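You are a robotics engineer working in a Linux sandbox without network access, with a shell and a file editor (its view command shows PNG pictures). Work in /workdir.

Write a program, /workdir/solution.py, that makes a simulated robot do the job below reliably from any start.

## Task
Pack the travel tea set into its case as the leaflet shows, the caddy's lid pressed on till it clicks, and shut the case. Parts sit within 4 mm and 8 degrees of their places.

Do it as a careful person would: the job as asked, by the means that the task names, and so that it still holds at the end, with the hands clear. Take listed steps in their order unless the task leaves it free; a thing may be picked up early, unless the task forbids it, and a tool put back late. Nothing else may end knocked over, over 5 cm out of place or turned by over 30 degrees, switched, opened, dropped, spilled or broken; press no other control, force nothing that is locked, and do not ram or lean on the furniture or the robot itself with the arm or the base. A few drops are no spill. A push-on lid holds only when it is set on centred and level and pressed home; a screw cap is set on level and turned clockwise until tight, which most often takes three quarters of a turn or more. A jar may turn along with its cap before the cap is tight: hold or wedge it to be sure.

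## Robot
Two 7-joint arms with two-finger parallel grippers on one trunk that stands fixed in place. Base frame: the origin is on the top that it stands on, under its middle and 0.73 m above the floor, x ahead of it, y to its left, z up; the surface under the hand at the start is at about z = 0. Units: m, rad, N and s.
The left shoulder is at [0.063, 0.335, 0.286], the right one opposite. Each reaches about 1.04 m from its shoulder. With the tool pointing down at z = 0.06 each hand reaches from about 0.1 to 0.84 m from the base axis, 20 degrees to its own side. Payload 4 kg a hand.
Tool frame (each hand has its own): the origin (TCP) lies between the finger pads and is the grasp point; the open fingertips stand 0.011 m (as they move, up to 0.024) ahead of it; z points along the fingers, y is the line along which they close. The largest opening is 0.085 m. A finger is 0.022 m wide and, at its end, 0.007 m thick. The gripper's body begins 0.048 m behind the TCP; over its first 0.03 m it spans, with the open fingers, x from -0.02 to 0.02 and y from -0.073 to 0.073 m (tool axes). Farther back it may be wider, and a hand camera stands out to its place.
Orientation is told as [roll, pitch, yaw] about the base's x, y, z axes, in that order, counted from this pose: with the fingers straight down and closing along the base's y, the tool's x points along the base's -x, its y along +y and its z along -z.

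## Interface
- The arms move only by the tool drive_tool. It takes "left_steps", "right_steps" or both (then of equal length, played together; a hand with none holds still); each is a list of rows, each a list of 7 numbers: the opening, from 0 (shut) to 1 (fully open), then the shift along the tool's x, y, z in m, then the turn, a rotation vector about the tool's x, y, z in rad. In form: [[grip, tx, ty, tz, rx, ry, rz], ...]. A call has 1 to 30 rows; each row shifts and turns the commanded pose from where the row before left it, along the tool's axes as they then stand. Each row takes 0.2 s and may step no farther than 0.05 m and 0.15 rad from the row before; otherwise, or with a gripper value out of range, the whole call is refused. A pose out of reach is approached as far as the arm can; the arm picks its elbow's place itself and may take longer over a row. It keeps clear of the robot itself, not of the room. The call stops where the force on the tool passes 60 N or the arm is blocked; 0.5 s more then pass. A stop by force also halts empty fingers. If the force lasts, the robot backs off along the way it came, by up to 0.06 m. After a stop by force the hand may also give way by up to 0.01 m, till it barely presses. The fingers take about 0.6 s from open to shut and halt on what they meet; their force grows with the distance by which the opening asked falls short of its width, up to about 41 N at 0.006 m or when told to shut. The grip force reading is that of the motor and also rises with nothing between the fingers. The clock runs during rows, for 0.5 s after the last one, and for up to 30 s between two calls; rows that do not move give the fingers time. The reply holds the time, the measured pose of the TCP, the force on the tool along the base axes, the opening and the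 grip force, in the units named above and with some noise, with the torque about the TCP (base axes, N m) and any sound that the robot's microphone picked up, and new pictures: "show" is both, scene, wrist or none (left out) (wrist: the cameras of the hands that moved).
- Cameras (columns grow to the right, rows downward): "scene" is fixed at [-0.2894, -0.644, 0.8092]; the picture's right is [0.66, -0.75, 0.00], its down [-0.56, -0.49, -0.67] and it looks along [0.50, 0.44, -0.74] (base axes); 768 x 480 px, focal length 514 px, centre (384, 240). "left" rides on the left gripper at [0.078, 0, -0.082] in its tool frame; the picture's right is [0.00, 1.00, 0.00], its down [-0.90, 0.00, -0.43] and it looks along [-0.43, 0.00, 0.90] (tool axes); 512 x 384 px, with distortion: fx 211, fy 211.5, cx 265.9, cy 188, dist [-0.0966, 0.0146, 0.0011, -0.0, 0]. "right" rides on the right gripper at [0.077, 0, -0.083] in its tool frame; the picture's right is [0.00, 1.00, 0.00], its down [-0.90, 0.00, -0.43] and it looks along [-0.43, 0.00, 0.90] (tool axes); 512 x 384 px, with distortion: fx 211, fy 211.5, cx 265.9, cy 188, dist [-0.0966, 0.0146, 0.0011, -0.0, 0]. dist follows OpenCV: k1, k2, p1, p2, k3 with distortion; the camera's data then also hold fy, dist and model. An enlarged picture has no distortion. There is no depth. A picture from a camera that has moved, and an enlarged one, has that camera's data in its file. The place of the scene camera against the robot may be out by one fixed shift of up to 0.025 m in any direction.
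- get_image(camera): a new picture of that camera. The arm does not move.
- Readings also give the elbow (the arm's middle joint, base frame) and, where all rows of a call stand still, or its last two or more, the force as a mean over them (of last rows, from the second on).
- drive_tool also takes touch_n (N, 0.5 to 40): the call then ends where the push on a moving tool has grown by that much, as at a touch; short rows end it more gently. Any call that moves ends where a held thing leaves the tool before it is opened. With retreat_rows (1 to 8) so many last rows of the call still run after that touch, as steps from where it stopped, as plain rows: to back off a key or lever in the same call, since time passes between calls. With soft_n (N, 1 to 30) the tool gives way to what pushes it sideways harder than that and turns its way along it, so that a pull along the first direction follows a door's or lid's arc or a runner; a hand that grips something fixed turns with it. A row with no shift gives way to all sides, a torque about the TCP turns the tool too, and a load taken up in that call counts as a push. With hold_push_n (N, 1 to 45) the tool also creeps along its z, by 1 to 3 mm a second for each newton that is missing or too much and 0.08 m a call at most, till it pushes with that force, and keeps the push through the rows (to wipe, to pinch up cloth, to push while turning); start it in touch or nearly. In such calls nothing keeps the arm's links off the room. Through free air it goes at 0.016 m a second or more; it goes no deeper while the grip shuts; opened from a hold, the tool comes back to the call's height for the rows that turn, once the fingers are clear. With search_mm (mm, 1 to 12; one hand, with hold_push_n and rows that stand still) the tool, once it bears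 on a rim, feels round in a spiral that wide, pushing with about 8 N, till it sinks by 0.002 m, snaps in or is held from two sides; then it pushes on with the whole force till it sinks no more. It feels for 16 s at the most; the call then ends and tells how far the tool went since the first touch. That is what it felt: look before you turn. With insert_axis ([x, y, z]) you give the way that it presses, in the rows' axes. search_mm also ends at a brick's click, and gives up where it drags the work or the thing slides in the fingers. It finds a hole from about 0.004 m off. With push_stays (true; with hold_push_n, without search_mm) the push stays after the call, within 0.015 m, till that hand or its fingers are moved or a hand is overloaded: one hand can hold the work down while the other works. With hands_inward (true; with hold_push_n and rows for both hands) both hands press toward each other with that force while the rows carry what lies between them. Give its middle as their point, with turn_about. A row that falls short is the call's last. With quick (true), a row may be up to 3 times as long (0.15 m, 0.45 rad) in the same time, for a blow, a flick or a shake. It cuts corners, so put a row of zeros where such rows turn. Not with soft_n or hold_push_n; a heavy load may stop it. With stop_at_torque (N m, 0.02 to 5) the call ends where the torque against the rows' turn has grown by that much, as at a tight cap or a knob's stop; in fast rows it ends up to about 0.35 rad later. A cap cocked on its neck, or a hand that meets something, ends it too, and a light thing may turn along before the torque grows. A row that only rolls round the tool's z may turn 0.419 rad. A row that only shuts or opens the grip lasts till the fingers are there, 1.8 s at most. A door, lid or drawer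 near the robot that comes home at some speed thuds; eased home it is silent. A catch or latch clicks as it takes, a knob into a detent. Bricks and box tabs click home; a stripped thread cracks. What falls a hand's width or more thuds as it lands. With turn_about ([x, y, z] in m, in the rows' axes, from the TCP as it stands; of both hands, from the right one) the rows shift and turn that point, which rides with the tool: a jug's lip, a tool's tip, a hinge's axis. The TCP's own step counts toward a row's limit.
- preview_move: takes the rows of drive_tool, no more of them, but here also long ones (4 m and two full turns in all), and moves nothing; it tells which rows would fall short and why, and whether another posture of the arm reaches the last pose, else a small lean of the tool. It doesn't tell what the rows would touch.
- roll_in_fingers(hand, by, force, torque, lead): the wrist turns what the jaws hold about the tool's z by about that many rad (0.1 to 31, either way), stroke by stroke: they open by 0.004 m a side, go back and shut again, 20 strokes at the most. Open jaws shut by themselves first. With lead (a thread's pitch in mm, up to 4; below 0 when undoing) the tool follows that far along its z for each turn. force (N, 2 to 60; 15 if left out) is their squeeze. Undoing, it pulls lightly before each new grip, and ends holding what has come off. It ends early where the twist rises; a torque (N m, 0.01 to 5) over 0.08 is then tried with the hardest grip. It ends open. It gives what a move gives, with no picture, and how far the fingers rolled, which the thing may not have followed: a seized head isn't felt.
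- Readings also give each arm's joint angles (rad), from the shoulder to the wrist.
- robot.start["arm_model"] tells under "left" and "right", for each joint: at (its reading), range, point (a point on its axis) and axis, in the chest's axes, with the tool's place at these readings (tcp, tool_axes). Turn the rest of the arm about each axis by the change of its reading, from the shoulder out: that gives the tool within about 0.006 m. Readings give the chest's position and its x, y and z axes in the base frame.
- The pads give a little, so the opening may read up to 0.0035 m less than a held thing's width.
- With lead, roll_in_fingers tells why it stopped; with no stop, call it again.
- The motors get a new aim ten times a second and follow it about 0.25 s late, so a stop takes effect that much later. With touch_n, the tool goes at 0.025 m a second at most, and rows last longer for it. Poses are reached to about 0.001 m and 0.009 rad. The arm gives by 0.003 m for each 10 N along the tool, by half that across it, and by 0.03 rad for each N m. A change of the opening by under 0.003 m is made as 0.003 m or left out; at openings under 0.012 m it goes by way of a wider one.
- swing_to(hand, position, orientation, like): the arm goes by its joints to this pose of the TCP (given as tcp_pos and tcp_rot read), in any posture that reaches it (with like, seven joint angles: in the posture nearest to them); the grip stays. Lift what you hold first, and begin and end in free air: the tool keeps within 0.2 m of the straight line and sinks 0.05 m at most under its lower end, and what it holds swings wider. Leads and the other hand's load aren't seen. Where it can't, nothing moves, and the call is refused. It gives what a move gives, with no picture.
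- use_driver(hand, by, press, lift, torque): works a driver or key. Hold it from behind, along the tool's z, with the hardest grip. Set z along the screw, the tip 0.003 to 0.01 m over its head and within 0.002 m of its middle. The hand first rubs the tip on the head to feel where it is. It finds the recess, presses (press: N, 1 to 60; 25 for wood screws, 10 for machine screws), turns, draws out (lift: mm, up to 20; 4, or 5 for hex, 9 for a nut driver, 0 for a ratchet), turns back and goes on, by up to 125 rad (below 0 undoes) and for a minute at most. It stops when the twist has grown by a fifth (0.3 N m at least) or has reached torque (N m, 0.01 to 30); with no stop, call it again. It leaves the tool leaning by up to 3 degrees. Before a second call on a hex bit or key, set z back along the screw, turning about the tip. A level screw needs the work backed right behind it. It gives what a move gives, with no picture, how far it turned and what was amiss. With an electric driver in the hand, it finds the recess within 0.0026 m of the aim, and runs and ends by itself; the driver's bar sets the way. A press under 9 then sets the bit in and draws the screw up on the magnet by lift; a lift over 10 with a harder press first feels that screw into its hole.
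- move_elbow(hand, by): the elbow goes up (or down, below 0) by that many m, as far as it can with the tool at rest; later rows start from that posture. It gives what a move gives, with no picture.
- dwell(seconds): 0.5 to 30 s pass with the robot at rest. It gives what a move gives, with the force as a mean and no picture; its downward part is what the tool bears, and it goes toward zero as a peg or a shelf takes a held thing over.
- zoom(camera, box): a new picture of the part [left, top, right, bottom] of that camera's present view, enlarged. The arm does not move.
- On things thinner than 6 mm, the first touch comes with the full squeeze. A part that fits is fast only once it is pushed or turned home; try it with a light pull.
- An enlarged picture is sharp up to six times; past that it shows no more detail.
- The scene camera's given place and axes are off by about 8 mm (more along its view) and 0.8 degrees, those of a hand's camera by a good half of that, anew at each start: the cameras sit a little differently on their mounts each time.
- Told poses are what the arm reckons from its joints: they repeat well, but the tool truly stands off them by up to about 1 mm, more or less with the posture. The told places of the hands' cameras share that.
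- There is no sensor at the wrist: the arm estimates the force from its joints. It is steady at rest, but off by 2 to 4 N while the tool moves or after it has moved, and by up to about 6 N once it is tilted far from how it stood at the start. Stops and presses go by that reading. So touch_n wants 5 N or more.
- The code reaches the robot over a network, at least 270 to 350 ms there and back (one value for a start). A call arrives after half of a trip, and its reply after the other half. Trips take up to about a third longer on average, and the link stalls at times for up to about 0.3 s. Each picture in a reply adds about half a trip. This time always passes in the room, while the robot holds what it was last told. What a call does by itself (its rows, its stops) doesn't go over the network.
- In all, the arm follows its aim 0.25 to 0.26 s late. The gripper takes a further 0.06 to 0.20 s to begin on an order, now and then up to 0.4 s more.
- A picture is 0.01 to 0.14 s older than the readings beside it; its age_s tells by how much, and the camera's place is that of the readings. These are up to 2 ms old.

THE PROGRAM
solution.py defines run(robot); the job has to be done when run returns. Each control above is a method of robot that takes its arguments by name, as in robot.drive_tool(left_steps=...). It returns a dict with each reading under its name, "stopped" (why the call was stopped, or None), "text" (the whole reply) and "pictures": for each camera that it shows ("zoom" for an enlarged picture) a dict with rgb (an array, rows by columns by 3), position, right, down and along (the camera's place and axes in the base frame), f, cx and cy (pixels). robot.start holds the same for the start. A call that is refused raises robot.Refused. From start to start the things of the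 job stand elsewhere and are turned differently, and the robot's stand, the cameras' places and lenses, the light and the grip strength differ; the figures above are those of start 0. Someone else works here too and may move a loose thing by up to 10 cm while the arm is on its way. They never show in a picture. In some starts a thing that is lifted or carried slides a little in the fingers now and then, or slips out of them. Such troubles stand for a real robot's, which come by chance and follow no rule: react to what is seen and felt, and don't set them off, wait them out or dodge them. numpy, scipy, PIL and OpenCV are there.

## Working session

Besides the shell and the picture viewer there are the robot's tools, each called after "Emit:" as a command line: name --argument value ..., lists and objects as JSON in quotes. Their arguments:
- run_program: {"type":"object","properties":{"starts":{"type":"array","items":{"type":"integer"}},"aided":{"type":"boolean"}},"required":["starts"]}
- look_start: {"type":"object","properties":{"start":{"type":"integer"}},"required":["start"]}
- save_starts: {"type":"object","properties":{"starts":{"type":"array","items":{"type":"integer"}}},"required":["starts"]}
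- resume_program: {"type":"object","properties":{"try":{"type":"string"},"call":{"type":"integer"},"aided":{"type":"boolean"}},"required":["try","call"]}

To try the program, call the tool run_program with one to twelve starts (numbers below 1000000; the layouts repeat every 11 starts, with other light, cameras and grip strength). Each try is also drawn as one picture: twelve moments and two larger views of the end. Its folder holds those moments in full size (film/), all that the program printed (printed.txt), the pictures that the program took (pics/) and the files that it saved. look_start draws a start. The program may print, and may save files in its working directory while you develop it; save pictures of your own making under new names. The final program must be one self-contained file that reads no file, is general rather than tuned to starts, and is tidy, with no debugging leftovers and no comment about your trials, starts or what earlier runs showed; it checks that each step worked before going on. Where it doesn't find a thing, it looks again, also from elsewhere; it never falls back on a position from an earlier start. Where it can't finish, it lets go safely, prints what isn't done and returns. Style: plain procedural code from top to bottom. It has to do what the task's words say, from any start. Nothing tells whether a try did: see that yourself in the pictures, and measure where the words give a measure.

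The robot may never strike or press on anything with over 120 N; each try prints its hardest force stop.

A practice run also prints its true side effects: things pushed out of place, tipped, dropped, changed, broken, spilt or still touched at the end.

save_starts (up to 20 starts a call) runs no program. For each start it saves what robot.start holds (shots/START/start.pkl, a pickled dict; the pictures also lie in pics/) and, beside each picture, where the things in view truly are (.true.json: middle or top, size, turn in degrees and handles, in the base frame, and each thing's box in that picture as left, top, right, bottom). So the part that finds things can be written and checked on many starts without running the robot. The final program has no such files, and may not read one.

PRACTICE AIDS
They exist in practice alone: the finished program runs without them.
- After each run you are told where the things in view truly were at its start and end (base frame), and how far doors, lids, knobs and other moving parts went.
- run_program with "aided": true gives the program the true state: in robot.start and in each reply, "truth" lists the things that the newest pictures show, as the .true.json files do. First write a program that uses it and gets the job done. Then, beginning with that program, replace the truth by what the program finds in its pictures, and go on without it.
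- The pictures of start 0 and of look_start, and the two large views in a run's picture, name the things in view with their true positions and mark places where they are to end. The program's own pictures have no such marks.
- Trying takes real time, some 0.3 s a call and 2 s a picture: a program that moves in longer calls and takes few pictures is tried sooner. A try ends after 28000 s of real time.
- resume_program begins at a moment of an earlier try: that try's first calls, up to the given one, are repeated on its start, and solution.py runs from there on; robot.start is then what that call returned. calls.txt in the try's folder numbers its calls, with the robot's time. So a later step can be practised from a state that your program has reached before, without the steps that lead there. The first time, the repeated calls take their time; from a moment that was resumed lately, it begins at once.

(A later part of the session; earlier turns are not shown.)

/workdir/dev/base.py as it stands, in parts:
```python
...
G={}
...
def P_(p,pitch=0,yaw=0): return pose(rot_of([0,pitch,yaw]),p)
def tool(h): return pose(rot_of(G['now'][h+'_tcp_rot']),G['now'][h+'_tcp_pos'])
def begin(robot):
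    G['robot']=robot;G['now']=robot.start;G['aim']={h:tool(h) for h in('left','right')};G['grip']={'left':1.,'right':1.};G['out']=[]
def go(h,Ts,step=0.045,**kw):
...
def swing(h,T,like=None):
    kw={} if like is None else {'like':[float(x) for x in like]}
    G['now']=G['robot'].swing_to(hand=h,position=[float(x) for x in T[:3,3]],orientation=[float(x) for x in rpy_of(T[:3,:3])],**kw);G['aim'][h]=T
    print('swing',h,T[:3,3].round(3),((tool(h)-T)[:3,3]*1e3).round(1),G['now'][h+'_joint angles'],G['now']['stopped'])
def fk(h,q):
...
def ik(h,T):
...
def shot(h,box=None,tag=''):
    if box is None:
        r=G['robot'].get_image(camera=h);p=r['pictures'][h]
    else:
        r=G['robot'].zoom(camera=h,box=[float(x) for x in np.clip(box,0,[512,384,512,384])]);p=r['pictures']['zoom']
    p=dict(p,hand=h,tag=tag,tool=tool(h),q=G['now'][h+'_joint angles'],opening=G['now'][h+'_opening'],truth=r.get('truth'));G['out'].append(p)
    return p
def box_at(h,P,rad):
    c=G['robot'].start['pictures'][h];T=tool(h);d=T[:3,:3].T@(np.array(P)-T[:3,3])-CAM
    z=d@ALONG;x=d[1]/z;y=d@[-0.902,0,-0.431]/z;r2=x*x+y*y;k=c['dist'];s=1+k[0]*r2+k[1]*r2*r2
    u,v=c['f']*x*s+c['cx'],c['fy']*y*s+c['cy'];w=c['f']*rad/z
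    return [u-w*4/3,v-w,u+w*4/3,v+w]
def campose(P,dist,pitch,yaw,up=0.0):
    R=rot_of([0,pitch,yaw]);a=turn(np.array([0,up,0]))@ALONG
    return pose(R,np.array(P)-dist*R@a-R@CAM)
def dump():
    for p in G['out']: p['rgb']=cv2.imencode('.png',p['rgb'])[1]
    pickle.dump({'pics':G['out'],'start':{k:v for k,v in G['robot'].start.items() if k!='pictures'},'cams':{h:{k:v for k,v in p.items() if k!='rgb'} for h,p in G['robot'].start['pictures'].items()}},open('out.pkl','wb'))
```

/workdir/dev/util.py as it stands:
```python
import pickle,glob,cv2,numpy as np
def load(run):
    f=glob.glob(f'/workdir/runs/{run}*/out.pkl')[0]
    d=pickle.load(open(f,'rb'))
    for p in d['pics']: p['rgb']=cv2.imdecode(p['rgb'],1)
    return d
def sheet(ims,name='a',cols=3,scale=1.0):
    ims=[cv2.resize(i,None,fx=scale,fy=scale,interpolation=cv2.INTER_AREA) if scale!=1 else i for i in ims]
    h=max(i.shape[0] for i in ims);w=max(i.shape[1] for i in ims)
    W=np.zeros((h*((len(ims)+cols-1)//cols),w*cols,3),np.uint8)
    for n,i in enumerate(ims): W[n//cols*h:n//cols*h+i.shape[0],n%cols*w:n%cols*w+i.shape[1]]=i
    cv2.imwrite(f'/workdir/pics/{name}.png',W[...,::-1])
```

View /workdir/pics/a.png

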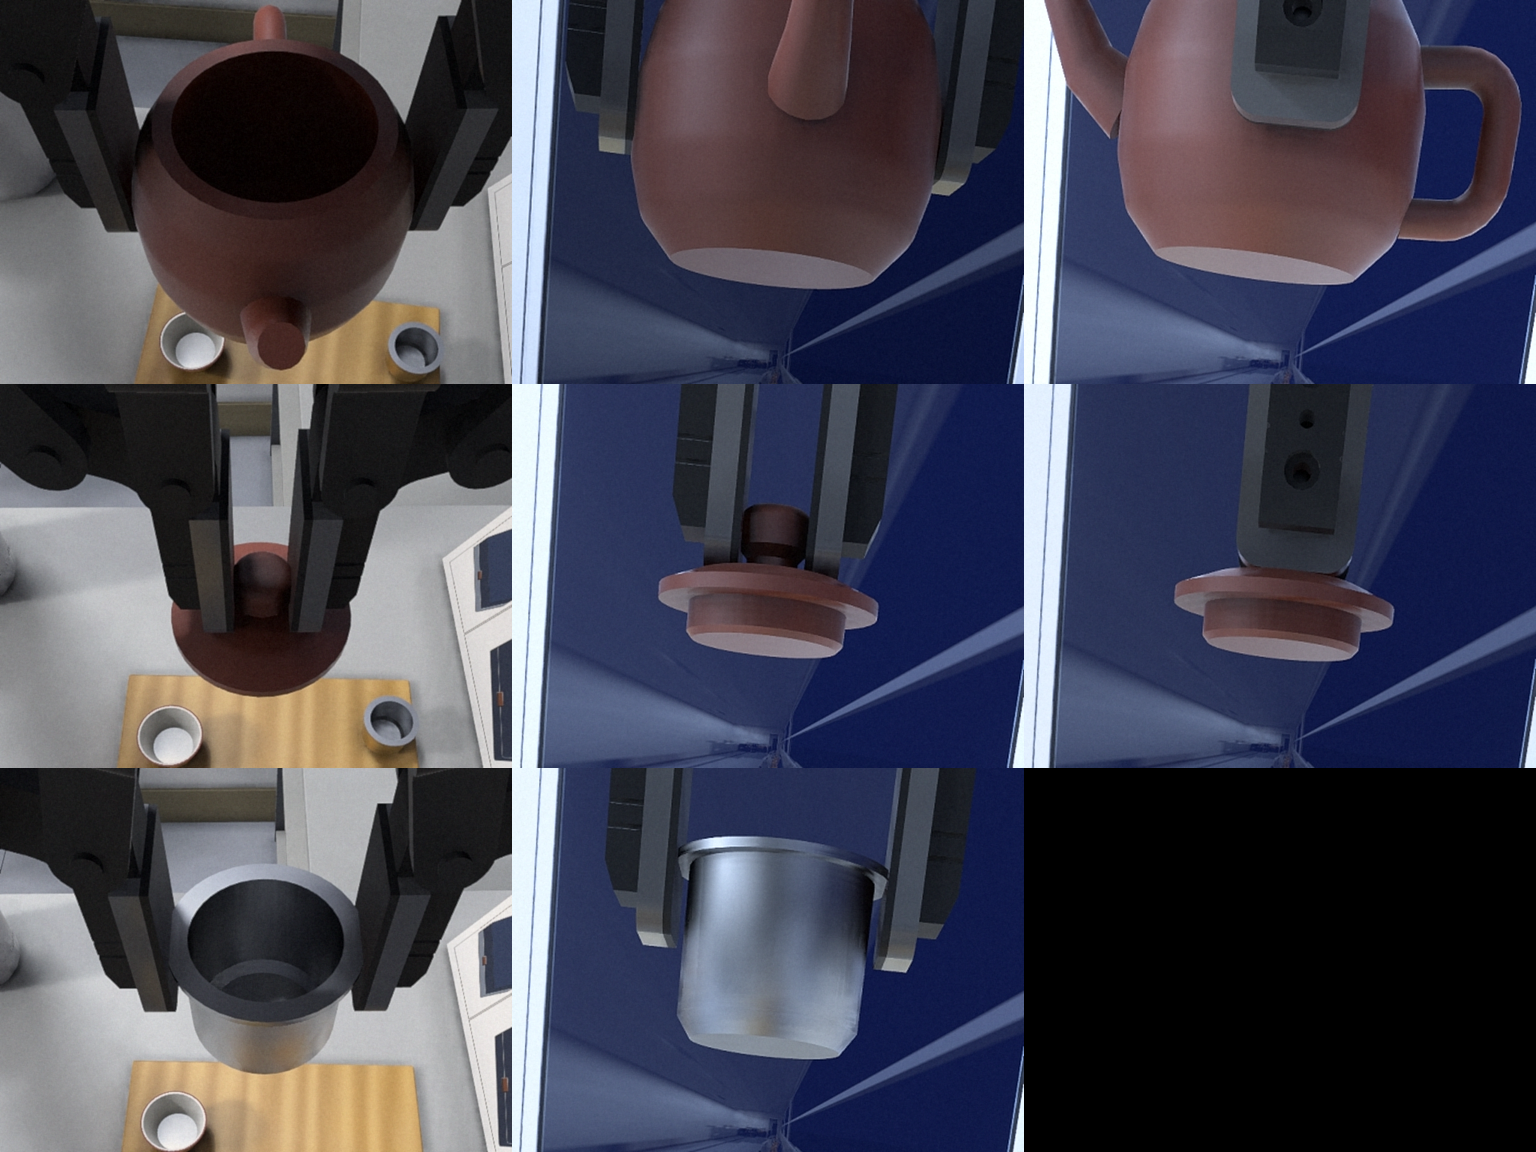

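```bash
cd /workdir/dev; python3 -c "
from util import *
d=load('007')
print([(p['tag'],p['rgb'].shape[:2],round(p['f'])) for p in d['pics']][:12])
sheet([p['rgb'] for p in d['pics'] if p['tag'] in('survey',)]+[p['rgb'] for p in d['pics'] if p['tag'] in('cal',)][:8],cols=4,scale=0.75)"
```

```text
[('wide', (384, 512), 211), ('survey', (384, 512), 332), ('tile', (384, 512), 569), ('tile', (384, 512), 569), ('tile', (384, 512), 637), ('tile', (384, 512), 637), ('wide', (384, 512), 211), ('survey', (384, 512), 332), ('tile', (384, 512), 569), ('tile', (384, 512), 569), ('tile', (384, 512), 637), ('tile', (384, 512), 637)]
```

View /workdir/pics/a.png

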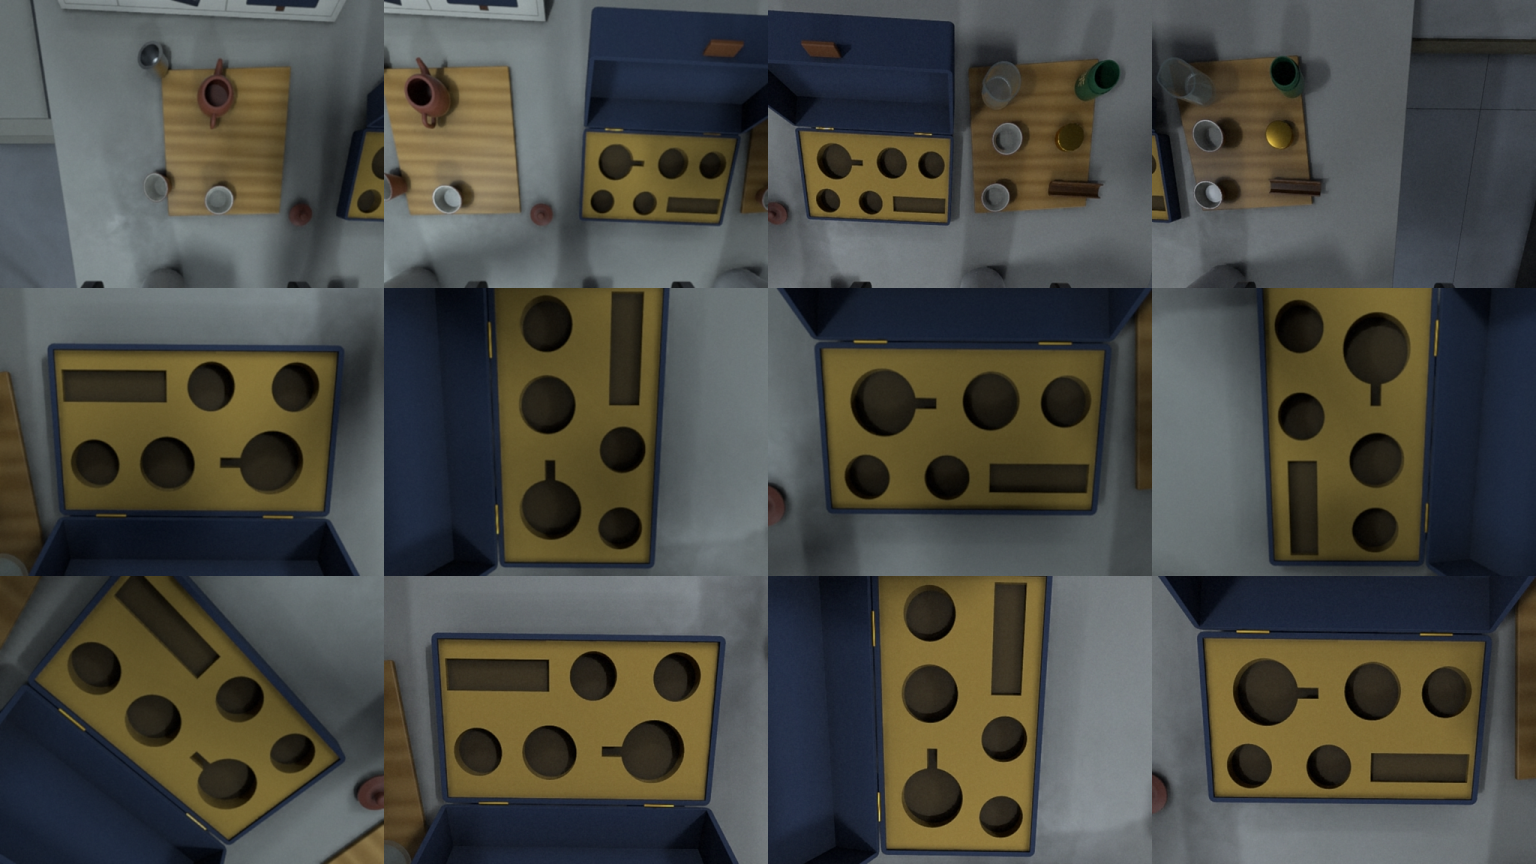

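```bash
cd /workdir; sed -i "s/    print('swing'/    if G.get('verbose',1): print('swing'/" dev/base.py; cat dev/base.py > solution.py; cat >> solution.py <<'EOF'
def jump(h,T):
    q=ik(h,T)
    if q is None: return False
    try: swing(h,T,q)
    except G['robot'].Refused as e: print('refused',e);return False
    return True
def run(robot):
    begin(robot);G['verbose']=0
    park={'left':P_([0.28,0.6,0.4],0,np.pi/2+0.8),'right':P_([0.28,-0.6,0.4],0,-np.pi/2-0.8)}
    for h in park:
        T=tool(h);T[2,3]=0.36;go(h,T)
    for h in park: jump(h,park[h])
    truth=robot.start['truth']
    case=[t for t in truth if t['name']=='travel tea case'][0];C=np.array(case['centre']);C[2]=0.03;cy=np.radians(case['yaw'])
    for h,ys in (('left',(0.27,0.0)),('right',(-0.28,-0.58))):
        for y in ys:
            if not jump(h,campose([0.31,y,0.03],0.44,0.15,np.pi,0.29)): continue
            w=shot(h,None,'wide');shot(h,[122,10,410,226],'survey')
            for t in w['truth']:
                if any(k in t['name'] for k in('case','board','leaflet')) or abs(t['centre'][1]-y)>0.27: continue
                shot(h,box_at(h,t['centre'],0.06 if t['size'][0]>0.06 else 0.05),'part '+t['name']+' '+str(t['centre']))
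        shot(h,[130,205,215,269],'finger');shot(h,[317,205,402,269],'finger')
        for yaw,pitch,d in ((0,0.2,0.38),(np.pi/2,0.2,0.38),(np.pi,0.2,0.38),(-np.pi/2,0.2,0.38),(np.pi/4,-0.2,0.45),(-3*np.pi/4,0.5,0.42)):
            if jump(h,campose(C,d,pitch,cy+np.pi/2+yaw,0.2)): shot(h,box_at(h,C,0.125),'cal')
        jump(h,park[h])
    dump()
EOF
```

```text
(no output)
```

Emit:
run_program --starts '[0,1,2,3,4,5,6,7,8,20,10]' --aided true

```text
start 0: the program ran to its end; ended at 155 s after 59 calls; force stops 0; side effects: none; picture: runs/008_start0/film.png
truly, at the start (base frame, m): travel tea case middle [0.215, -0.223, 0.015], turned -89.0 degrees; little clay pot middle [0.243, -0.021, 0.026], turned -72.0 degrees; infuser basket middle [0.236, 0.199, 0.024], turned 61.0 degrees; clay pot lid middle [0.224, 0.098, 0.02], turned 51.0 degrees; glass tea pitcher middle [0.317, -0.427, 0.039], turned -33.0 degrees; small tea caddy middle [0.351, -0.539, 0.036], turned 72.0 degrees; small clay cup middle [0.126, 0.178, 0.024], turned 92.0 degrees; small clay cup middle [0.136, 0.087, 0.024], turned 168.0 degrees; small clay cup middle [0.157, -0.458, 0.024], turned -19.0 degrees; small clay cup middle [0.228, -0.43, 0.024], turned -90.0 degrees; bamboo tea scoop middle [0.104, -0.551, 0.013], turned 69.0 degrees; caddy lid middle [0.231, -0.585, 0.016], turned -130.0 degrees; tea set leaflet middle [0.487, 0.171, 0.133], turned -90.0 degrees; travel tea case lid middle [0.351, -0.222, 0.093], turned to 108.0 degrees (shut 0.0, open 108.0); second tea set board middle [0.233, -0.5, 0.004], turned -90.0 degrees; first tea set board middle [0.233, 0.11, 0.004], turned -90.0 degrees
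truly, at the end (base frame, m): travel tea case middle [0.215, -0.223, 0.015], turned -89.0 degrees; little clay pot middle [0.243, -0.021, 0.026], turned -72.0 degrees; infuser basket middle [0.236, 0.199, 0.024], turned 61.0 degrees; clay pot lid middle [0.224, 0.098, 0.02], turned 51.0 degrees; glass tea pitcher middle [0.317, -0.427, 0.039], turned -33.0 degrees; small tea caddy middle [0.351, -0.539, 0.036], turned 72.0 degrees; small clay cup middle [0.126, 0.178, 0.024], turned 92.0 degrees; small clay cup middle [0.136, 0.087, 0.024], turned 168.0 degrees; small clay cup middle [0.157, -0.458, 0.024], turned -19.0 degrees; small clay cup middle [0.228, -0.43, 0.024], turned -90.0 degrees; bamboo tea scoop middle [0.104, -0.551, 0.013], turned 69.0 degrees; caddy lid middle [0.231, -0.585, 0.016], turned -130.0 degrees; second tea set board middle [0.233, -0.5, 0.004], turned -90.0 degrees
truly, parts that move: travel tea case lid turns from 0 (shut) to 108 (open) degrees: 108 at the start, 108 to 108 on the way, 108 at the end
refused it found no way there; nothing moved

start 1: the program ran to its end; ended at 181 s after 63 calls; force stops 0; side effects: none; picture: runs/008_start1/film.png
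truly, at the start (base frame, m): travel tea case middle [0.236, -0.112, 0.015], turned 177.0 degrees; little clay pot middle [0.378, 0.175, 0.032], turned -54.0 degrees; infuser basket middle [0.388, 0.349, 0.024], turned 136.0 degrees; clay pot lid middle [0.285, 0.128, 0.012], turned -72.0 degrees; glass tea pitcher middle [0.363, -0.29, 0.039], turned -90.0 degrees; small tea caddy middle [0.181, -0.351, 0.036], turned 154.0 degrees; small clay cup middle [0.219, 0.354, 0.024], turned -155.0 degrees; small clay cup middle [0.177, 0.114, 0.016], turned -15.0 degrees; bamboo tea scoop middle [0.231, -0.442, 0.016], turned -9.0 degrees; caddy lid middle [0.364, -0.419, 0.016], turned -89.0 degrees; travel tea case lid middle [0.23, -0.248, 0.093], turned to 108.0 degrees (shut 0.0, open 108.0); tea set leaflet middle [0.557, 0.262, 0.133], turned -87.0 degrees; second tea set board middle [0.283, -0.35, 0.004], turned -90.0 degrees; first tea set board middle [0.283, 0.26, 0.004], turned -90.0 degrees
truly, at the end (base frame, m): travel tea case middle [0.236, -0.112, 0.015], turned 177.0 degrees; little clay pot middle [0.378, 0.175, 0.032], turned -54.0 degrees; infuser basket middle [0.388, 0.349, 0.024], turned 136.0 degrees; clay pot lid middle [0.285, 0.128, 0.012], turned -72.0 degrees; glass tea pitcher middle [0.363, -0.29, 0.039], turned -90.0 degrees; small tea caddy middle [0.181, -0.351, 0.036], turned 154.0 degrees; small clay cup middle [0.219, 0.354, 0.024], turned -155.0 degrees; small clay cup middle [0.177, 0.114, 0.016], turned -15.0 degrees; small clay cup middle [0.195, -0.28, 0.024], turned -90.0 degrees; small clay cup middle [0.278, -0.28, 0.024], turned -90.0 degrees; bamboo tea scoop middle [0.231, -0.442, 0.016], turned -9.0 degrees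; caddy lid middle [0.364, -0.419, 0.016], turned -89.0 degrees
truly, parts that move: travel tea case lid turns from 0 (shut) to 108 (open) degrees: 108 at the start, 108 to 108 on the way, 108 at the end

start 2: the program ran to its end; ended at 179 s after 65 calls; force stops 0; side effects: none; picture: runs/008_start2/film.png
truly, at the start (base frame, m): travel tea case middle [0.309, -0.123, 0.015], turned -163.0 degrees; little clay pot middle [0.381, 0.195, 0.032], turned -18.0 degrees; infuser basket middle [0.407, 0.301, 0.024], turned -147.0 degrees; clay pot lid middle [0.276, 0.191, 0.02], turned -59.0 degrees; glass tea pitcher middle [0.413, -0.34, 0.039], turned -90.0 degrees; small tea caddy middle [0.4, -0.418, 0.036], turned 175.0 degrees; small clay cup middle [0.291, 0.305, 0.024], turned -124.0 degrees; small clay cup middle [0.233, 0.087, 0.02], turned -19.0 degrees; small clay cup middle [0.245, -0.33, 0.024], turned -90.0 degrees; small clay cup middle [0.334, -0.306, 0.024], turned 15.0 degrees; bamboo tea scoop middle [0.201, -0.425, 0.013], turned -110.0 degrees; caddy lid middle [0.327, -0.492, 0.016], turned 51.0 degrees; travel tea case lid middle [0.349, -0.253, 0.093], turned to 108.0 degrees (shut 0.0, open 108.0); tea set leaflet middle [0.613, 0.278, 0.133], turned -87.0 degrees; first tea set board middle [0.337, 0.211, 0.004], turned -88.0 degrees; second tea set board middle [0.333, -0.4, 0.004], turned -90.0 degrees
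truly, at the end (base frame, m): travel tea case middle [0.309, -0.123, 0.015], turned -163.0 degrees; little clay pot middle [0.381, 0.195, 0.032], turned -18.0 degrees; infuser basket middle [0.407, 0.301, 0.024], turned -147.0 degrees; clay pot lid middle [0.276, 0.191, 0.02], turned -59.0 degrees; glass tea pitcher middle [0.413, -0.34, 0.039], turned -90.0 degrees; small tea caddy middle [0.4, -0.418, 0.036], turned 175.0 degrees; small clay cup middle [0.291, 0.305, 0.024], turned -124.0 degrees; small clay cup middle [0.233, 0.087, 0.02], turned -19.0 degrees; small clay cup middle [0.245, -0.33, 0.024], turned -90.0 degrees; small clay cup middle [0.334, -0.306, 0.024], turned 15.0 degrees; bamboo tea scoop middle [0.201, -0.425, 0.013], turned -110.0 degrees; caddy lid middle [0.327, -0.492, 0.016], turned 51.0 degrees; second tea set board middle [0.333, -0.4, 0.004], turned -90.0 degrees
truly, parts that move: travel tea case lid turns from 0 (shut) to 108 (open) degrees: 108 at the start, 108 to 108 on the way, 108 at the end

start 3: the program ran to its end; ended at 166 s after 60 calls; force stops 0; side effects: none; picture: runs/008_start3/film.png
truly, at the start (base frame, m): travel tea case middle [0.263, -0.236, 0.015], turned -88.0 degrees; little clay pot middle [0.169, 0.093, 0.032], turned -175.0 degrees; infuser basket middle [0.363, 0.227, 0.02], turned -169.0 degrees; clay pot lid middle [0.281, -0.037, 0.012], turned 166.0 degrees; glass tea pitcher middle [0.195, -0.41, 0.039], turned 88.0 degrees; small tea caddy middle [0.394, -0.531, 0.036], turned -101.0 degrees; small clay cup middle [0.257, 0.213, 0.024], turned 152.0 degrees; small clay cup middle [0.375, -0.037, 0.016], turned -157.0 degrees; small clay cup middle [0.195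, -0.489, 0.024], turned 138.0 degrees; small clay cup middle [0.28, -0.469, 0.024], turned -56.0 degrees; bamboo tea scoop middle [0.287, -0.614, 0.014], turned 96.0 degrees; caddy lid middle [0.155, -0.578, 0.014], turned 126.0 degrees; tea set leaflet middle [0.551, 0.041, 0.133], turned -87.0 degrees; travel tea case lid middle [0.398, -0.232, 0.093], turned to 108.0 degrees (shut 0.0, open 108.0); second tea set board middle [0.283, -0.5, 0.004], turned -90.0 degrees; first tea set board middle [0.283, 0.11, 0.004], turned -90.0 degrees
truly, at the end (base frame, m): travel tea case middle [0.263, -0.236, 0.015], turned -88.0 degrees; little clay pot middle [0.169, 0.093, 0.032], turned -175.0 degrees; infuser basket middle [0.363, 0.227, 0.02], turned -169.0 degrees; clay pot lid middle [0.281, -0.037, 0.012], turned 166.0 degrees; glass tea pitcher middle [0.195, -0.41, 0.039], turned 88.0 degrees; small tea caddy middle [0.394, -0.531, 0.036], turned -101.0 degrees; small clay cup middle [0.257, 0.213, 0.024], turned 152.0 degrees; small clay cup middle [0.375, -0.037, 0.016], turned -157.0 degrees; small clay cup middle [0.195, -0.489, 0.024], turned 138.0 degrees; small clay cup middle [0.28, -0.469, 0.024], turned -56.0 degrees; bamboo tea scoop middle [0.287, -0.614, 0.014], turned 96.0 degrees; caddy lid middle [0.155, -0.578, 0.014], turned 126.0 degrees; second tea set board middle [0.283, -0.5, 0.004], turned -90.0 degrees
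truly, parts that move: travel tea case lid turns from 0 (shut) to 108 (open) degrees: 108 at the start, 108 to 108 on the way, 108 at the end

start 4: the program ran to its end; ended at 155 s after 59 calls; force stops 0; side effects: none; picture: runs/008_start4/film.png
truly, at the start (base frame, m): travel tea case middle [0.291, -0.235, 0.015], turned -87.0 degrees; little clay pot middle [0.423, 0.125, 0.032], turned -104.0 degrees; infuser basket middle [0.46, 0.217, 0.024], turned -3.0 degrees; clay pot lid middle [0.248, 0.014, 0.02], turned -148.0 degrees; glass tea pitcher middle [0.428, -0.417, 0.039], turned 162.0 degrees; small tea caddy middle [0.397, -0.619, 0.033], turned 103.0 degrees; small clay cup middle [0.246, 0.142, 0.024], turned 144.0 degrees; small clay cup middle [0.341, -0.036, 0.016], turned -83.0 degrees; small clay cup middle [0.245, -0.43, 0.024], turned -90.0 degrees; small clay cup middle [0.314, -0.449, 0.024], turned 176.0 degrees; bamboo tea scoop middle [0.214, -0.596, 0.016], turned -71.0 degrees; caddy lid middle [0.289, -0.574, 0.016], turned 92.0 degrees; travel tea case lid middle [0.426, -0.228, 0.093], turned to 108.0 degrees (shut 0.0, open 108.0); first tea set board middle [0.352, 0.114, 0.004], turned -88.0 degrees; second tea set board middle [0.333, -0.5, 0.004], turned -90.0 degrees; tea set leaflet middle [0.605, 0.176, 0.133], turned -87.0 degrees
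truly, at the end (base frame, m): travel tea case middle [0.291, -0.235, 0.015], turned -87.0 degrees; little clay pot middle [0.423, 0.125, 0.032], turned -104.0 degrees; infuser basket middle [0.46, 0.217, 0.024], turned -3.0 degrees; clay pot lid middle [0.248, 0.014, 0.02], turned -148.0 degrees; glass tea pitcher middle [0.428, -0.417, 0.039], turned 162.0 degrees; small tea caddy middle [0.397, -0.619, 0.033], turned 103.0 degrees; small clay cup middle [0.246, 0.142, 0.024], turned 144.0 degrees; small clay cup middle [0.341, -0.036, 0.016], turned -83.0 degrees; small clay cup middle [0.245, -0.43, 0.024], turned -90.0 degrees; small clay cup middle [0.314, -0.449, 0.024], turned 176.0 degrees; bamboo tea scoop middle [0.214, -0.596, 0.016], turned -71.0 degrees; caddy lid middle [0.289, -0.574, 0.016], turned 92.0 degrees; second tea set board middle [0.333, -0.5, 0.004], turned -90.0 degrees
truly, parts that move: travel tea case lid turns from 0 (shut) to 108 (open) degrees: 108 at the start, 108 to 108 on the way, 108 at the end

start 5: the program ran to its end; ended at 194 s after 67 calls; force stops 0; side effects: none; picture: runs/008_start5/film.png
truly, at the start (base frame, m): travel tea case middle [0.253, -0.17, 0.015], turned -179.0 degrees; little clay pot middle [0.214, 0.024, 0.032], turned -71.0 degrees; infuser basket middle [0.332, 0.197, 0.024], turned 136.0 degrees; clay pot lid middle [0.316, -0.037, 0.012], turned -36.0 degrees; glass tea pitcher middle [0.313, -0.44, 0.039], turned -90.0 degrees; small tea caddy middle [0.365, -0.53, 0.033], turned 167.0 degrees; small clay cup middle [0.158, 0.157, 0.024], turned 93.0 degrees; small clay cup middle [0.111, -0.017, 0.016], turned 124.0 degrees; small clay cup middle [0.228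, -0.43, 0.024], turned -90.0 degrees; bamboo tea scoop middle [0.213, -0.518, 0.016], turned 15.0 degrees; caddy lid middle [0.286, -0.604, 0.016], turned 34.0 degrees; tea set leaflet middle [0.491, 0.097, 0.133], turned -92.0 degrees; first tea set board middle [0.233, 0.11, 0.004], turned -90.0 degrees; travel tea case lid middle [0.256, -0.305, 0.093], turned to 108.0 degrees (shut 0.0, open 108.0); second tea set board middle [0.233, -0.5, 0.004], turned -90.0 degrees
truly, at the end (base frame, m): travel tea case middle [0.253, -0.17, 0.015], turned -179.0 degrees; little clay pot middle [0.214, 0.024, 0.032], turned -71.0 degrees; infuser basket middle [0.332, 0.197, 0.024], turned 136.0 degrees; clay pot lid middle [0.316, -0.037, 0.012], turned -36.0 degrees; glass tea pitcher middle [0.313, -0.44, 0.039], turned -90.0 degrees; small tea caddy middle [0.365, -0.53, 0.033], turned 167.0 degrees; small clay cup middle [0.158, 0.157, 0.024], turned 93.0 degrees; small clay cup middle [0.111, -0.017, 0.016], turned 124.0 degrees; small clay cup middle [0.145, -0.43, 0.024], turned -90.0 degrees; small clay cup middle [0.228, -0.43, 0.024], turned -90.0 degrees; bamboo tea scoop middle [0.213, -0.518, 0.016], turned 15.0 degrees; caddy lid middle [0.286, -0.604, 0.016], turned 34.0 degrees; second tea set board middle [0.233, -0.5, 0.004], turned -90.0 degrees; travel tea case lid middle [0.256, -0.305, 0.093], turned to 108.0 degrees (shut 0.0, open 108.0)
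truly, parts that move: travel tea case lid turns from 0 (shut) to 108 (open) degrees: 108 at the start, 108 to 108 on the way, 108 at the end

start 6: the program ran to its end; ended at 175 s after 63 calls; force stops 0; side effects: none; picture: runs/008_start6/film.png
truly, at the start (base frame, m): travel tea case middle [0.277, -0.19, 0.015], turned 172.0 degrees; little clay pot middle [0.271, 0.181, 0.032], turned 91.0 degrees; infuser basket middle [0.415, 0.262, 0.02], turned 175.0 degrees; clay pot lid middle [0.281, 0.011, 0.012], turned 114.0 degrees; glass tea pitcher middle [0.363, -0.39, 0.039], turned -90.0 degrees; small tea caddy middle [0.281, -0.465, 0.036], turned 94.0 degrees; small clay cup middle [0.333, 0.277, 0.021], turned -85.0 degrees; small clay cup middle [0.198, 0.086, 0.024], turned 4.0 degrees; small clay cup middle [0.278, -0.38, 0.024], turned -90.0 degrees; bamboo tea scoop middle [0.174, -0.46, 0.016], turned -163.0 degrees; caddy lid middle [0.278, -0.536, 0.016], turned 59.0 degrees; tea set leaflet middle [0.545, 0.182, 0.133], turned -90.0 degrees; travel tea case lid middle [0.259, -0.324, 0.093], turned to 108.0 degrees (shut 0.0, open 108.0); second tea set board middle [0.283, -0.45, 0.004], turned -90.0 degrees; first tea set board middle [0.283, 0.16, 0.004], turned -90.0 degrees
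truly, at the end (base frame, m): travel tea case middle [0.277, -0.19, 0.015], turned 172.0 degrees; little clay pot middle [0.271, 0.181, 0.032], turned 91.0 degrees; infuser basket middle [0.415, 0.262, 0.02], turned 175.0 degrees; clay pot lid middle [0.281, 0.011, 0.012], turned 114.0 degrees; glass tea pitcher middle [0.363, -0.39, 0.039], turned -90.0 degrees; small tea caddy middle [0.281, -0.465, 0.036], turned 94.0 degrees; small clay cup middle [0.333, 0.277, 0.021], turned -85.0 degrees; small clay cup middle [0.198, 0.086, 0.024], turned 4.0 degrees; small clay cup middle [0.199, -0.359, 0.024], turned -107.0 degrees; small clay cup middle [0.278, -0.38, 0.024], turned -90.0 degrees; bamboo tea scoop middle [0.174, -0.46, 0.016], turned -163.0 degrees; caddy lid middle [0.278, -0.536, 0.016], turned 59.0 degrees; travel tea case lid middle [0.259, -0.324, 0.093], turned to 108.0 degrees (shut 0.0, open 108.0); second tea set board middle [0.283, -0.45, 0.004], turned -90.0 degrees
truly, parts that move: travel tea case lid turns from 0 (shut) to 108 (open) degrees: 108 at the start, 108 to 108 on the way, 108 at the end

start 7: the program ran to its end; ended at 181 s after 66 calls; force stops 0; side effects: none; picture: runs/008_start7/film.png
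truly, at the start (base frame, m): travel tea case middle [0.32, -0.122, 0.015], turned -168.0 degrees; little clay pot middle [0.409, 0.14, 0.032], turned 90.0 degrees; infuser basket middle [0.449, 0.31, 0.024], turned -171.0 degrees; clay pot lid middle [0.328, 0.22, 0.02], turned -90.0 degrees; glass tea pitcher middle [0.418, -0.358, 0.039], turned -23.0 degrees; small tea caddy middle [0.343, -0.422, 0.036], turned 79.0 degrees; small clay cup middle [0.372, 0.324, 0.021], turned 28.0 degrees; small clay cup middle [0.235, 0.199, 0.024], turned -164.0 degrees; small clay cup middle [0.245, -0.33, 0.024], turned -90.0 degrees; small clay cup middle [0.33, -0.349, 0.024], turned -100.0 degrees; bamboo tea scoop middle [0.271, -0.496, 0.016], turned 88.0 degrees; caddy lid middle [0.34, -0.503, 0.016], turned 66.0 degrees; tea set leaflet middle [0.616, 0.193, 0.133], turned -87.0 degrees; travel tea case lid middle [0.349, -0.255, 0.093], turned to 108.0 degrees (shut 0.0, open 108.0); first tea set board middle [0.333, 0.21, 0.004], turned -90.0 degrees; second tea set board middle [0.333, -0.4, 0.004], turned -90.0 degrees
truly, at the end (base frame, m): travel tea case middle [0.32, -0.122, 0.015], turned -168.0 degrees; little clay pot middle [0.409, 0.14, 0.032], turned 90.0 degrees; infuser basket middle [0.449, 0.31, 0.024], turned -171.0 degrees; clay pot lid middle [0.328, 0.22, 0.02], turned -90.0 degrees; glass tea pitcher middle [0.418, -0.358, 0.039], turned -23.0 degrees; small tea caddy middle [0.343, -0.422, 0.036], turned 79.0 degrees; small clay cup middle [0.372, 0.324, 0.021], turned 28.0 degrees; small clay cup middle [0.235, 0.199, 0.024], turned -164.0 degrees; small clay cup middle [0.245, -0.33, 0.024], turned -90.0 degrees; small clay cup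 middle [0.33, -0.349, 0.024], turned -100.0 degrees; bamboo tea scoop middle [0.271, -0.496, 0.016], turned 88.0 degrees; caddy lid middle [0.34, -0.503, 0.016], turned 66.0 degrees; second tea set board middle [0.333, -0.4, 0.004], turned -90.0 degrees
truly, parts that move: travel tea case lid turns from 0 (shut) to 108 (open) degrees: 108 at the start, 108 to 108 on the way, 108 at the end

start 8: the program ran to its end; ended at 131 s after 53 calls; force stops 0; side effects: none; picture: runs/008_start8/film.png
truly, at the start (base frame, m): travel tea case middle [0.471, -0.329, 0.015], turned 110.0 degrees; little clay pot middle [0.308, -0.028, 0.024], turned 161.0 degrees; clay pot lid middle [0.148, 0.124, 0.02], turned -16.0 degrees; glass tea pitcher middle [0.324, -0.519, 0.039], turned -146.0 degrees; small tea caddy middle [0.318, -0.737, 0.028], turned 84.0 degrees; small clay cup middle [0.182, 0.004, 0.024], turned -21.0 degrees; small clay cup middle [0.155, -0.472, 0.024], turned -94.0 degrees; small clay cup middle [0.26, -0.5, 0.024], turned -178.0 degrees; caddy lid middle [0.222, -0.624, 0.016], turned -139.0 degrees; tea set leaflet middle [0.5, 0.171, 0.133], turned -89.0 degrees; travel tea case lid middle [0.343, -0.376, 0.093], turned to 108.0 degrees (shut 0.0, open 108.0); second tea set board middle [0.245, -0.569, 0.004], turned -96.0 degrees
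truly, at the end (base frame, m): travel tea case middle [0.471, -0.329, 0.015], turned 110.0 degrees; little clay pot middle [0.308, -0.028, 0.024], turned 161.0 degrees; infuser basket middle [0.244, 0.2, 0.024], turned -90.0 degrees; clay pot lid middle [0.148, 0.124, 0.02], turned -16.0 degrees; glass tea pitcher middle [0.324, -0.519, 0.039], turned -146.0 degrees; small tea caddy middle [0.318, -0.737, 0.028], turned 84.0 degrees; small clay cup middle [0.113, 0.224, 0.016], turned 129.0 degrees; small clay cup middle [0.182, 0.004, 0.024], turned -21.0 degrees; small clay cup middle [0.155, -0.472, 0.024], turned -94.0 degrees; small clay cup middle [0.26, -0.5, 0.024], turned -178.0 degrees; bamboo tea scoop middle [0.116, -0.678, 0.008], turned 148.0 degrees; caddy lid middle [0.222, -0.624, 0.016], turned -139.0 degrees; travel tea case lid middle [0.343, -0.376, 0.093], turned to 108.0 degrees (shut 0.0, open 108.0); second tea set board middle [0.245, -0.569, 0.004], turned -96.0 degrees
truly, parts that move: travel tea case lid turns from 0 (shut) to 108 (open) degrees: 108 at the start, 108 to 108 on the way, 108 at the end

start 20: the program ran to its end; ended at 139 s after 62 calls; force stops 0; side effects: none; picture: runs/008_start20/film.png
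truly, at the start (base frame, m): travel tea case middle [0.282, -0.137, 0.015], turned -92.0 degrees; little clay pot middle [0.409, 0.235, 0.032], turned 174.0 degrees; infuser basket middle [0.461, 0.329, 0.021], turned -70.0 degrees; clay pot lid middle [0.217, 0.067, 0.012], turned -53.0 degrees; glass tea pitcher middle [0.422, -0.341, 0.039], turned -86.0 degrees; small tea caddy middle [0.433, -0.491, 0.036], turned 169.0 degrees; small clay cup middle [0.271, 0.328, 0.021], turned -76.0 degrees; small clay cup middle [0.249, 0.225, 0.024], turned 141.0 degrees; small clay cup middle [0.254, -0.343, 0.024], turned -86.0 degrees; small clay cup middle [0.349, -0.357, 0.024], turned 146.0 degrees; bamboo tea scoop middle [0.266, -0.49, 0.016], turned -93.0 degrees; caddy lid middle [0.354, -0.468, 0.016], turned -64.0 degrees; travel tea case lid middle [0.418, -0.142, 0.093], turned to 108.0 degrees (shut 0.0, open 108.0); tea set leaflet middle [0.625, 0.256, 0.133], turned -92.0 degrees; first tea set board middle [0.337, 0.214, 0.004], turned -89.0 degrees; second tea set board middle [0.346, -0.407, 0.004], turned -86.0 degrees
truly, at the end (base frame, m): travel tea case middle [0.282, -0.137, 0.015], turned -92.0 degrees; little clay pot middle [0.409, 0.235, 0.032], turned 174.0 degrees; infuser basket middle [0.461, 0.329, 0.021], turned -70.0 degrees; clay pot lid middle [0.217, 0.067, 0.012], turned -53.0 degrees; glass tea pitcher middle [0.422, -0.341, 0.039], turned -86.0 degrees; small tea caddy middle [0.433, -0.491, 0.036], turned 169.0 degrees; small clay cup middle [0.271, 0.328, 0.021], turned -76.0 degrees; small clay cup middle [0.249, 0.225, 0.024], turned 141.0 degrees; small clay cup middle [0.254, -0.343, 0.024], turned -86.0 degrees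; small clay cup middle [0.349, -0.357, 0.024], turned 146.0 degrees; bamboo tea scoop middle [0.266, -0.49, 0.016], turned -93.0 degrees; caddy lid middle [0.354, -0.468, 0.016], turned -64.0 degrees; second tea set board middle [0.346, -0.407, 0.004], turned -86.0 degrees
truly, parts that move: travel tea case lid turns from 0 (shut) to 108 (open) degrees: 108 at the start, 108 to 108 on the way, 108 at the end

start 10: the program ran to its end; ended at 160 s after 59 calls; force stops 0; side effects: none; picture: runs/008_start10/film.png
truly, at the start (base frame, m): travel tea case middle [0.282, -0.237, 0.015], turned -82.0 degrees; little clay pot middle [0.277, -0.032, 0.024], turned 96.0 degrees; infuser basket middle [0.436, 0.156, 0.024], turned -134.0 degrees; clay pot lid middle [0.416, 0.004, 0.02], turned 124.0 degrees; glass tea pitcher middle [0.413, -0.44, 0.039], turned -90.0 degrees; small tea caddy middle [0.31, -0.595, 0.036], turned -123.0 degrees; small clay cup middle [0.241, 0.068, 0.024], turned 96.0 degrees; small clay cup middle [0.232, -0.466, 0.024], turned 173.0 degrees; small clay cup middle [0.328, -0.43, 0.024], turned -90.0 degrees; bamboo tea scoop middle [0.205, -0.583, 0.014], turned 53.0 degrees; caddy lid middle [0.431, -0.573, 0.016], turned 172.0 degrees; travel tea case lid middle [0.416, -0.219, 0.093], turned to 108.0 degrees (shut 0.0, open 108.0); tea set leaflet middle [0.61, 0.13, 0.133], turned -90.0 degrees; second tea set board middle [0.333, -0.5, 0.004], turned -90.0 degrees; first tea set board middle [0.341, 0.107, 0.004], turned -92.0 degrees
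truly, at the end (base frame, m): travel tea case middle [0.282, -0.237, 0.015], turned -82.0 degrees; little clay pot middle [0.277, -0.032, 0.024], turned 96.0 degrees; infuser basket middle [0.436, 0.156, 0.024], turned -134.0 degrees; clay pot lid middle [0.416, 0.004, 0.02], turned 124.0 degrees; glass tea pitcher middle [0.413, -0.44, 0.039], turned -90.0 degrees; small tea caddy middle [0.31, -0.595, 0.036], turned -123.0 degrees; small clay cup middle [0.267, 0.145, 0.024], turned -16.0 degrees; small clay cup middle [0.241, 0.068, 0.024], turned 96.0 degrees; small clay cup middle [0.232, -0.466, 0.024], turned 173.0 degrees; small clay cup middle [0.328, -0.43, 0.024], turned -90.0 degrees; bamboo tea scoop middle [0.205, -0.583, 0.014], turned 53.0 degrees; caddy lid middle [0.431, -0.573, 0.016], turned 172.0 degrees; second tea set board middle [0.333, -0.5, 0.004], turned -90.0 degrees
truly, parts that move: travel tea case lid turns from 0 (shut) to 108 (open) degrees: 108 at the start, 108 to 108 on the way, 108 at the end
```

```bash
cd /workdir/dev; cat >> util.py <<'EOF'
STARTS=[0,1,2,3,4,5,6,7,8,20,10]
def loads(run,s): 
    d=pickle.load(open(f'/workdir/runs/{run}_start{s}/out.pkl','rb'))
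    for p in d['pics']: p['rgb']=cv2.imdecode(p['rgb'],1)
    return d
def truth_of(d):
    seen={}
    for tr in [d['start']['truth']]+[p['truth'] for p in d['pics'] if p.get('truth')]:
        for t in tr: seen[(t['name'],tuple(np.round(t['centre'],3)))]=t
    return list(seen.values())
EOF
python3 -c "
from util import *
import json
ims=[];L={}
for s in STARTS:
    d=loads('008',s);L[s%11]={'things':truth_of(d),'start':{k:v for k,v in d['start'].items() if k not in('truth','text')}}
    if s in (1,2,5,8): ims+=[p['rgb'] for p in d['pics'] if p['tag']=='survey']
json.dump(L,open('layouts.json','w'))
sheet(ims,cols=4,scale=0.75)"
```

```text
(no output)
```

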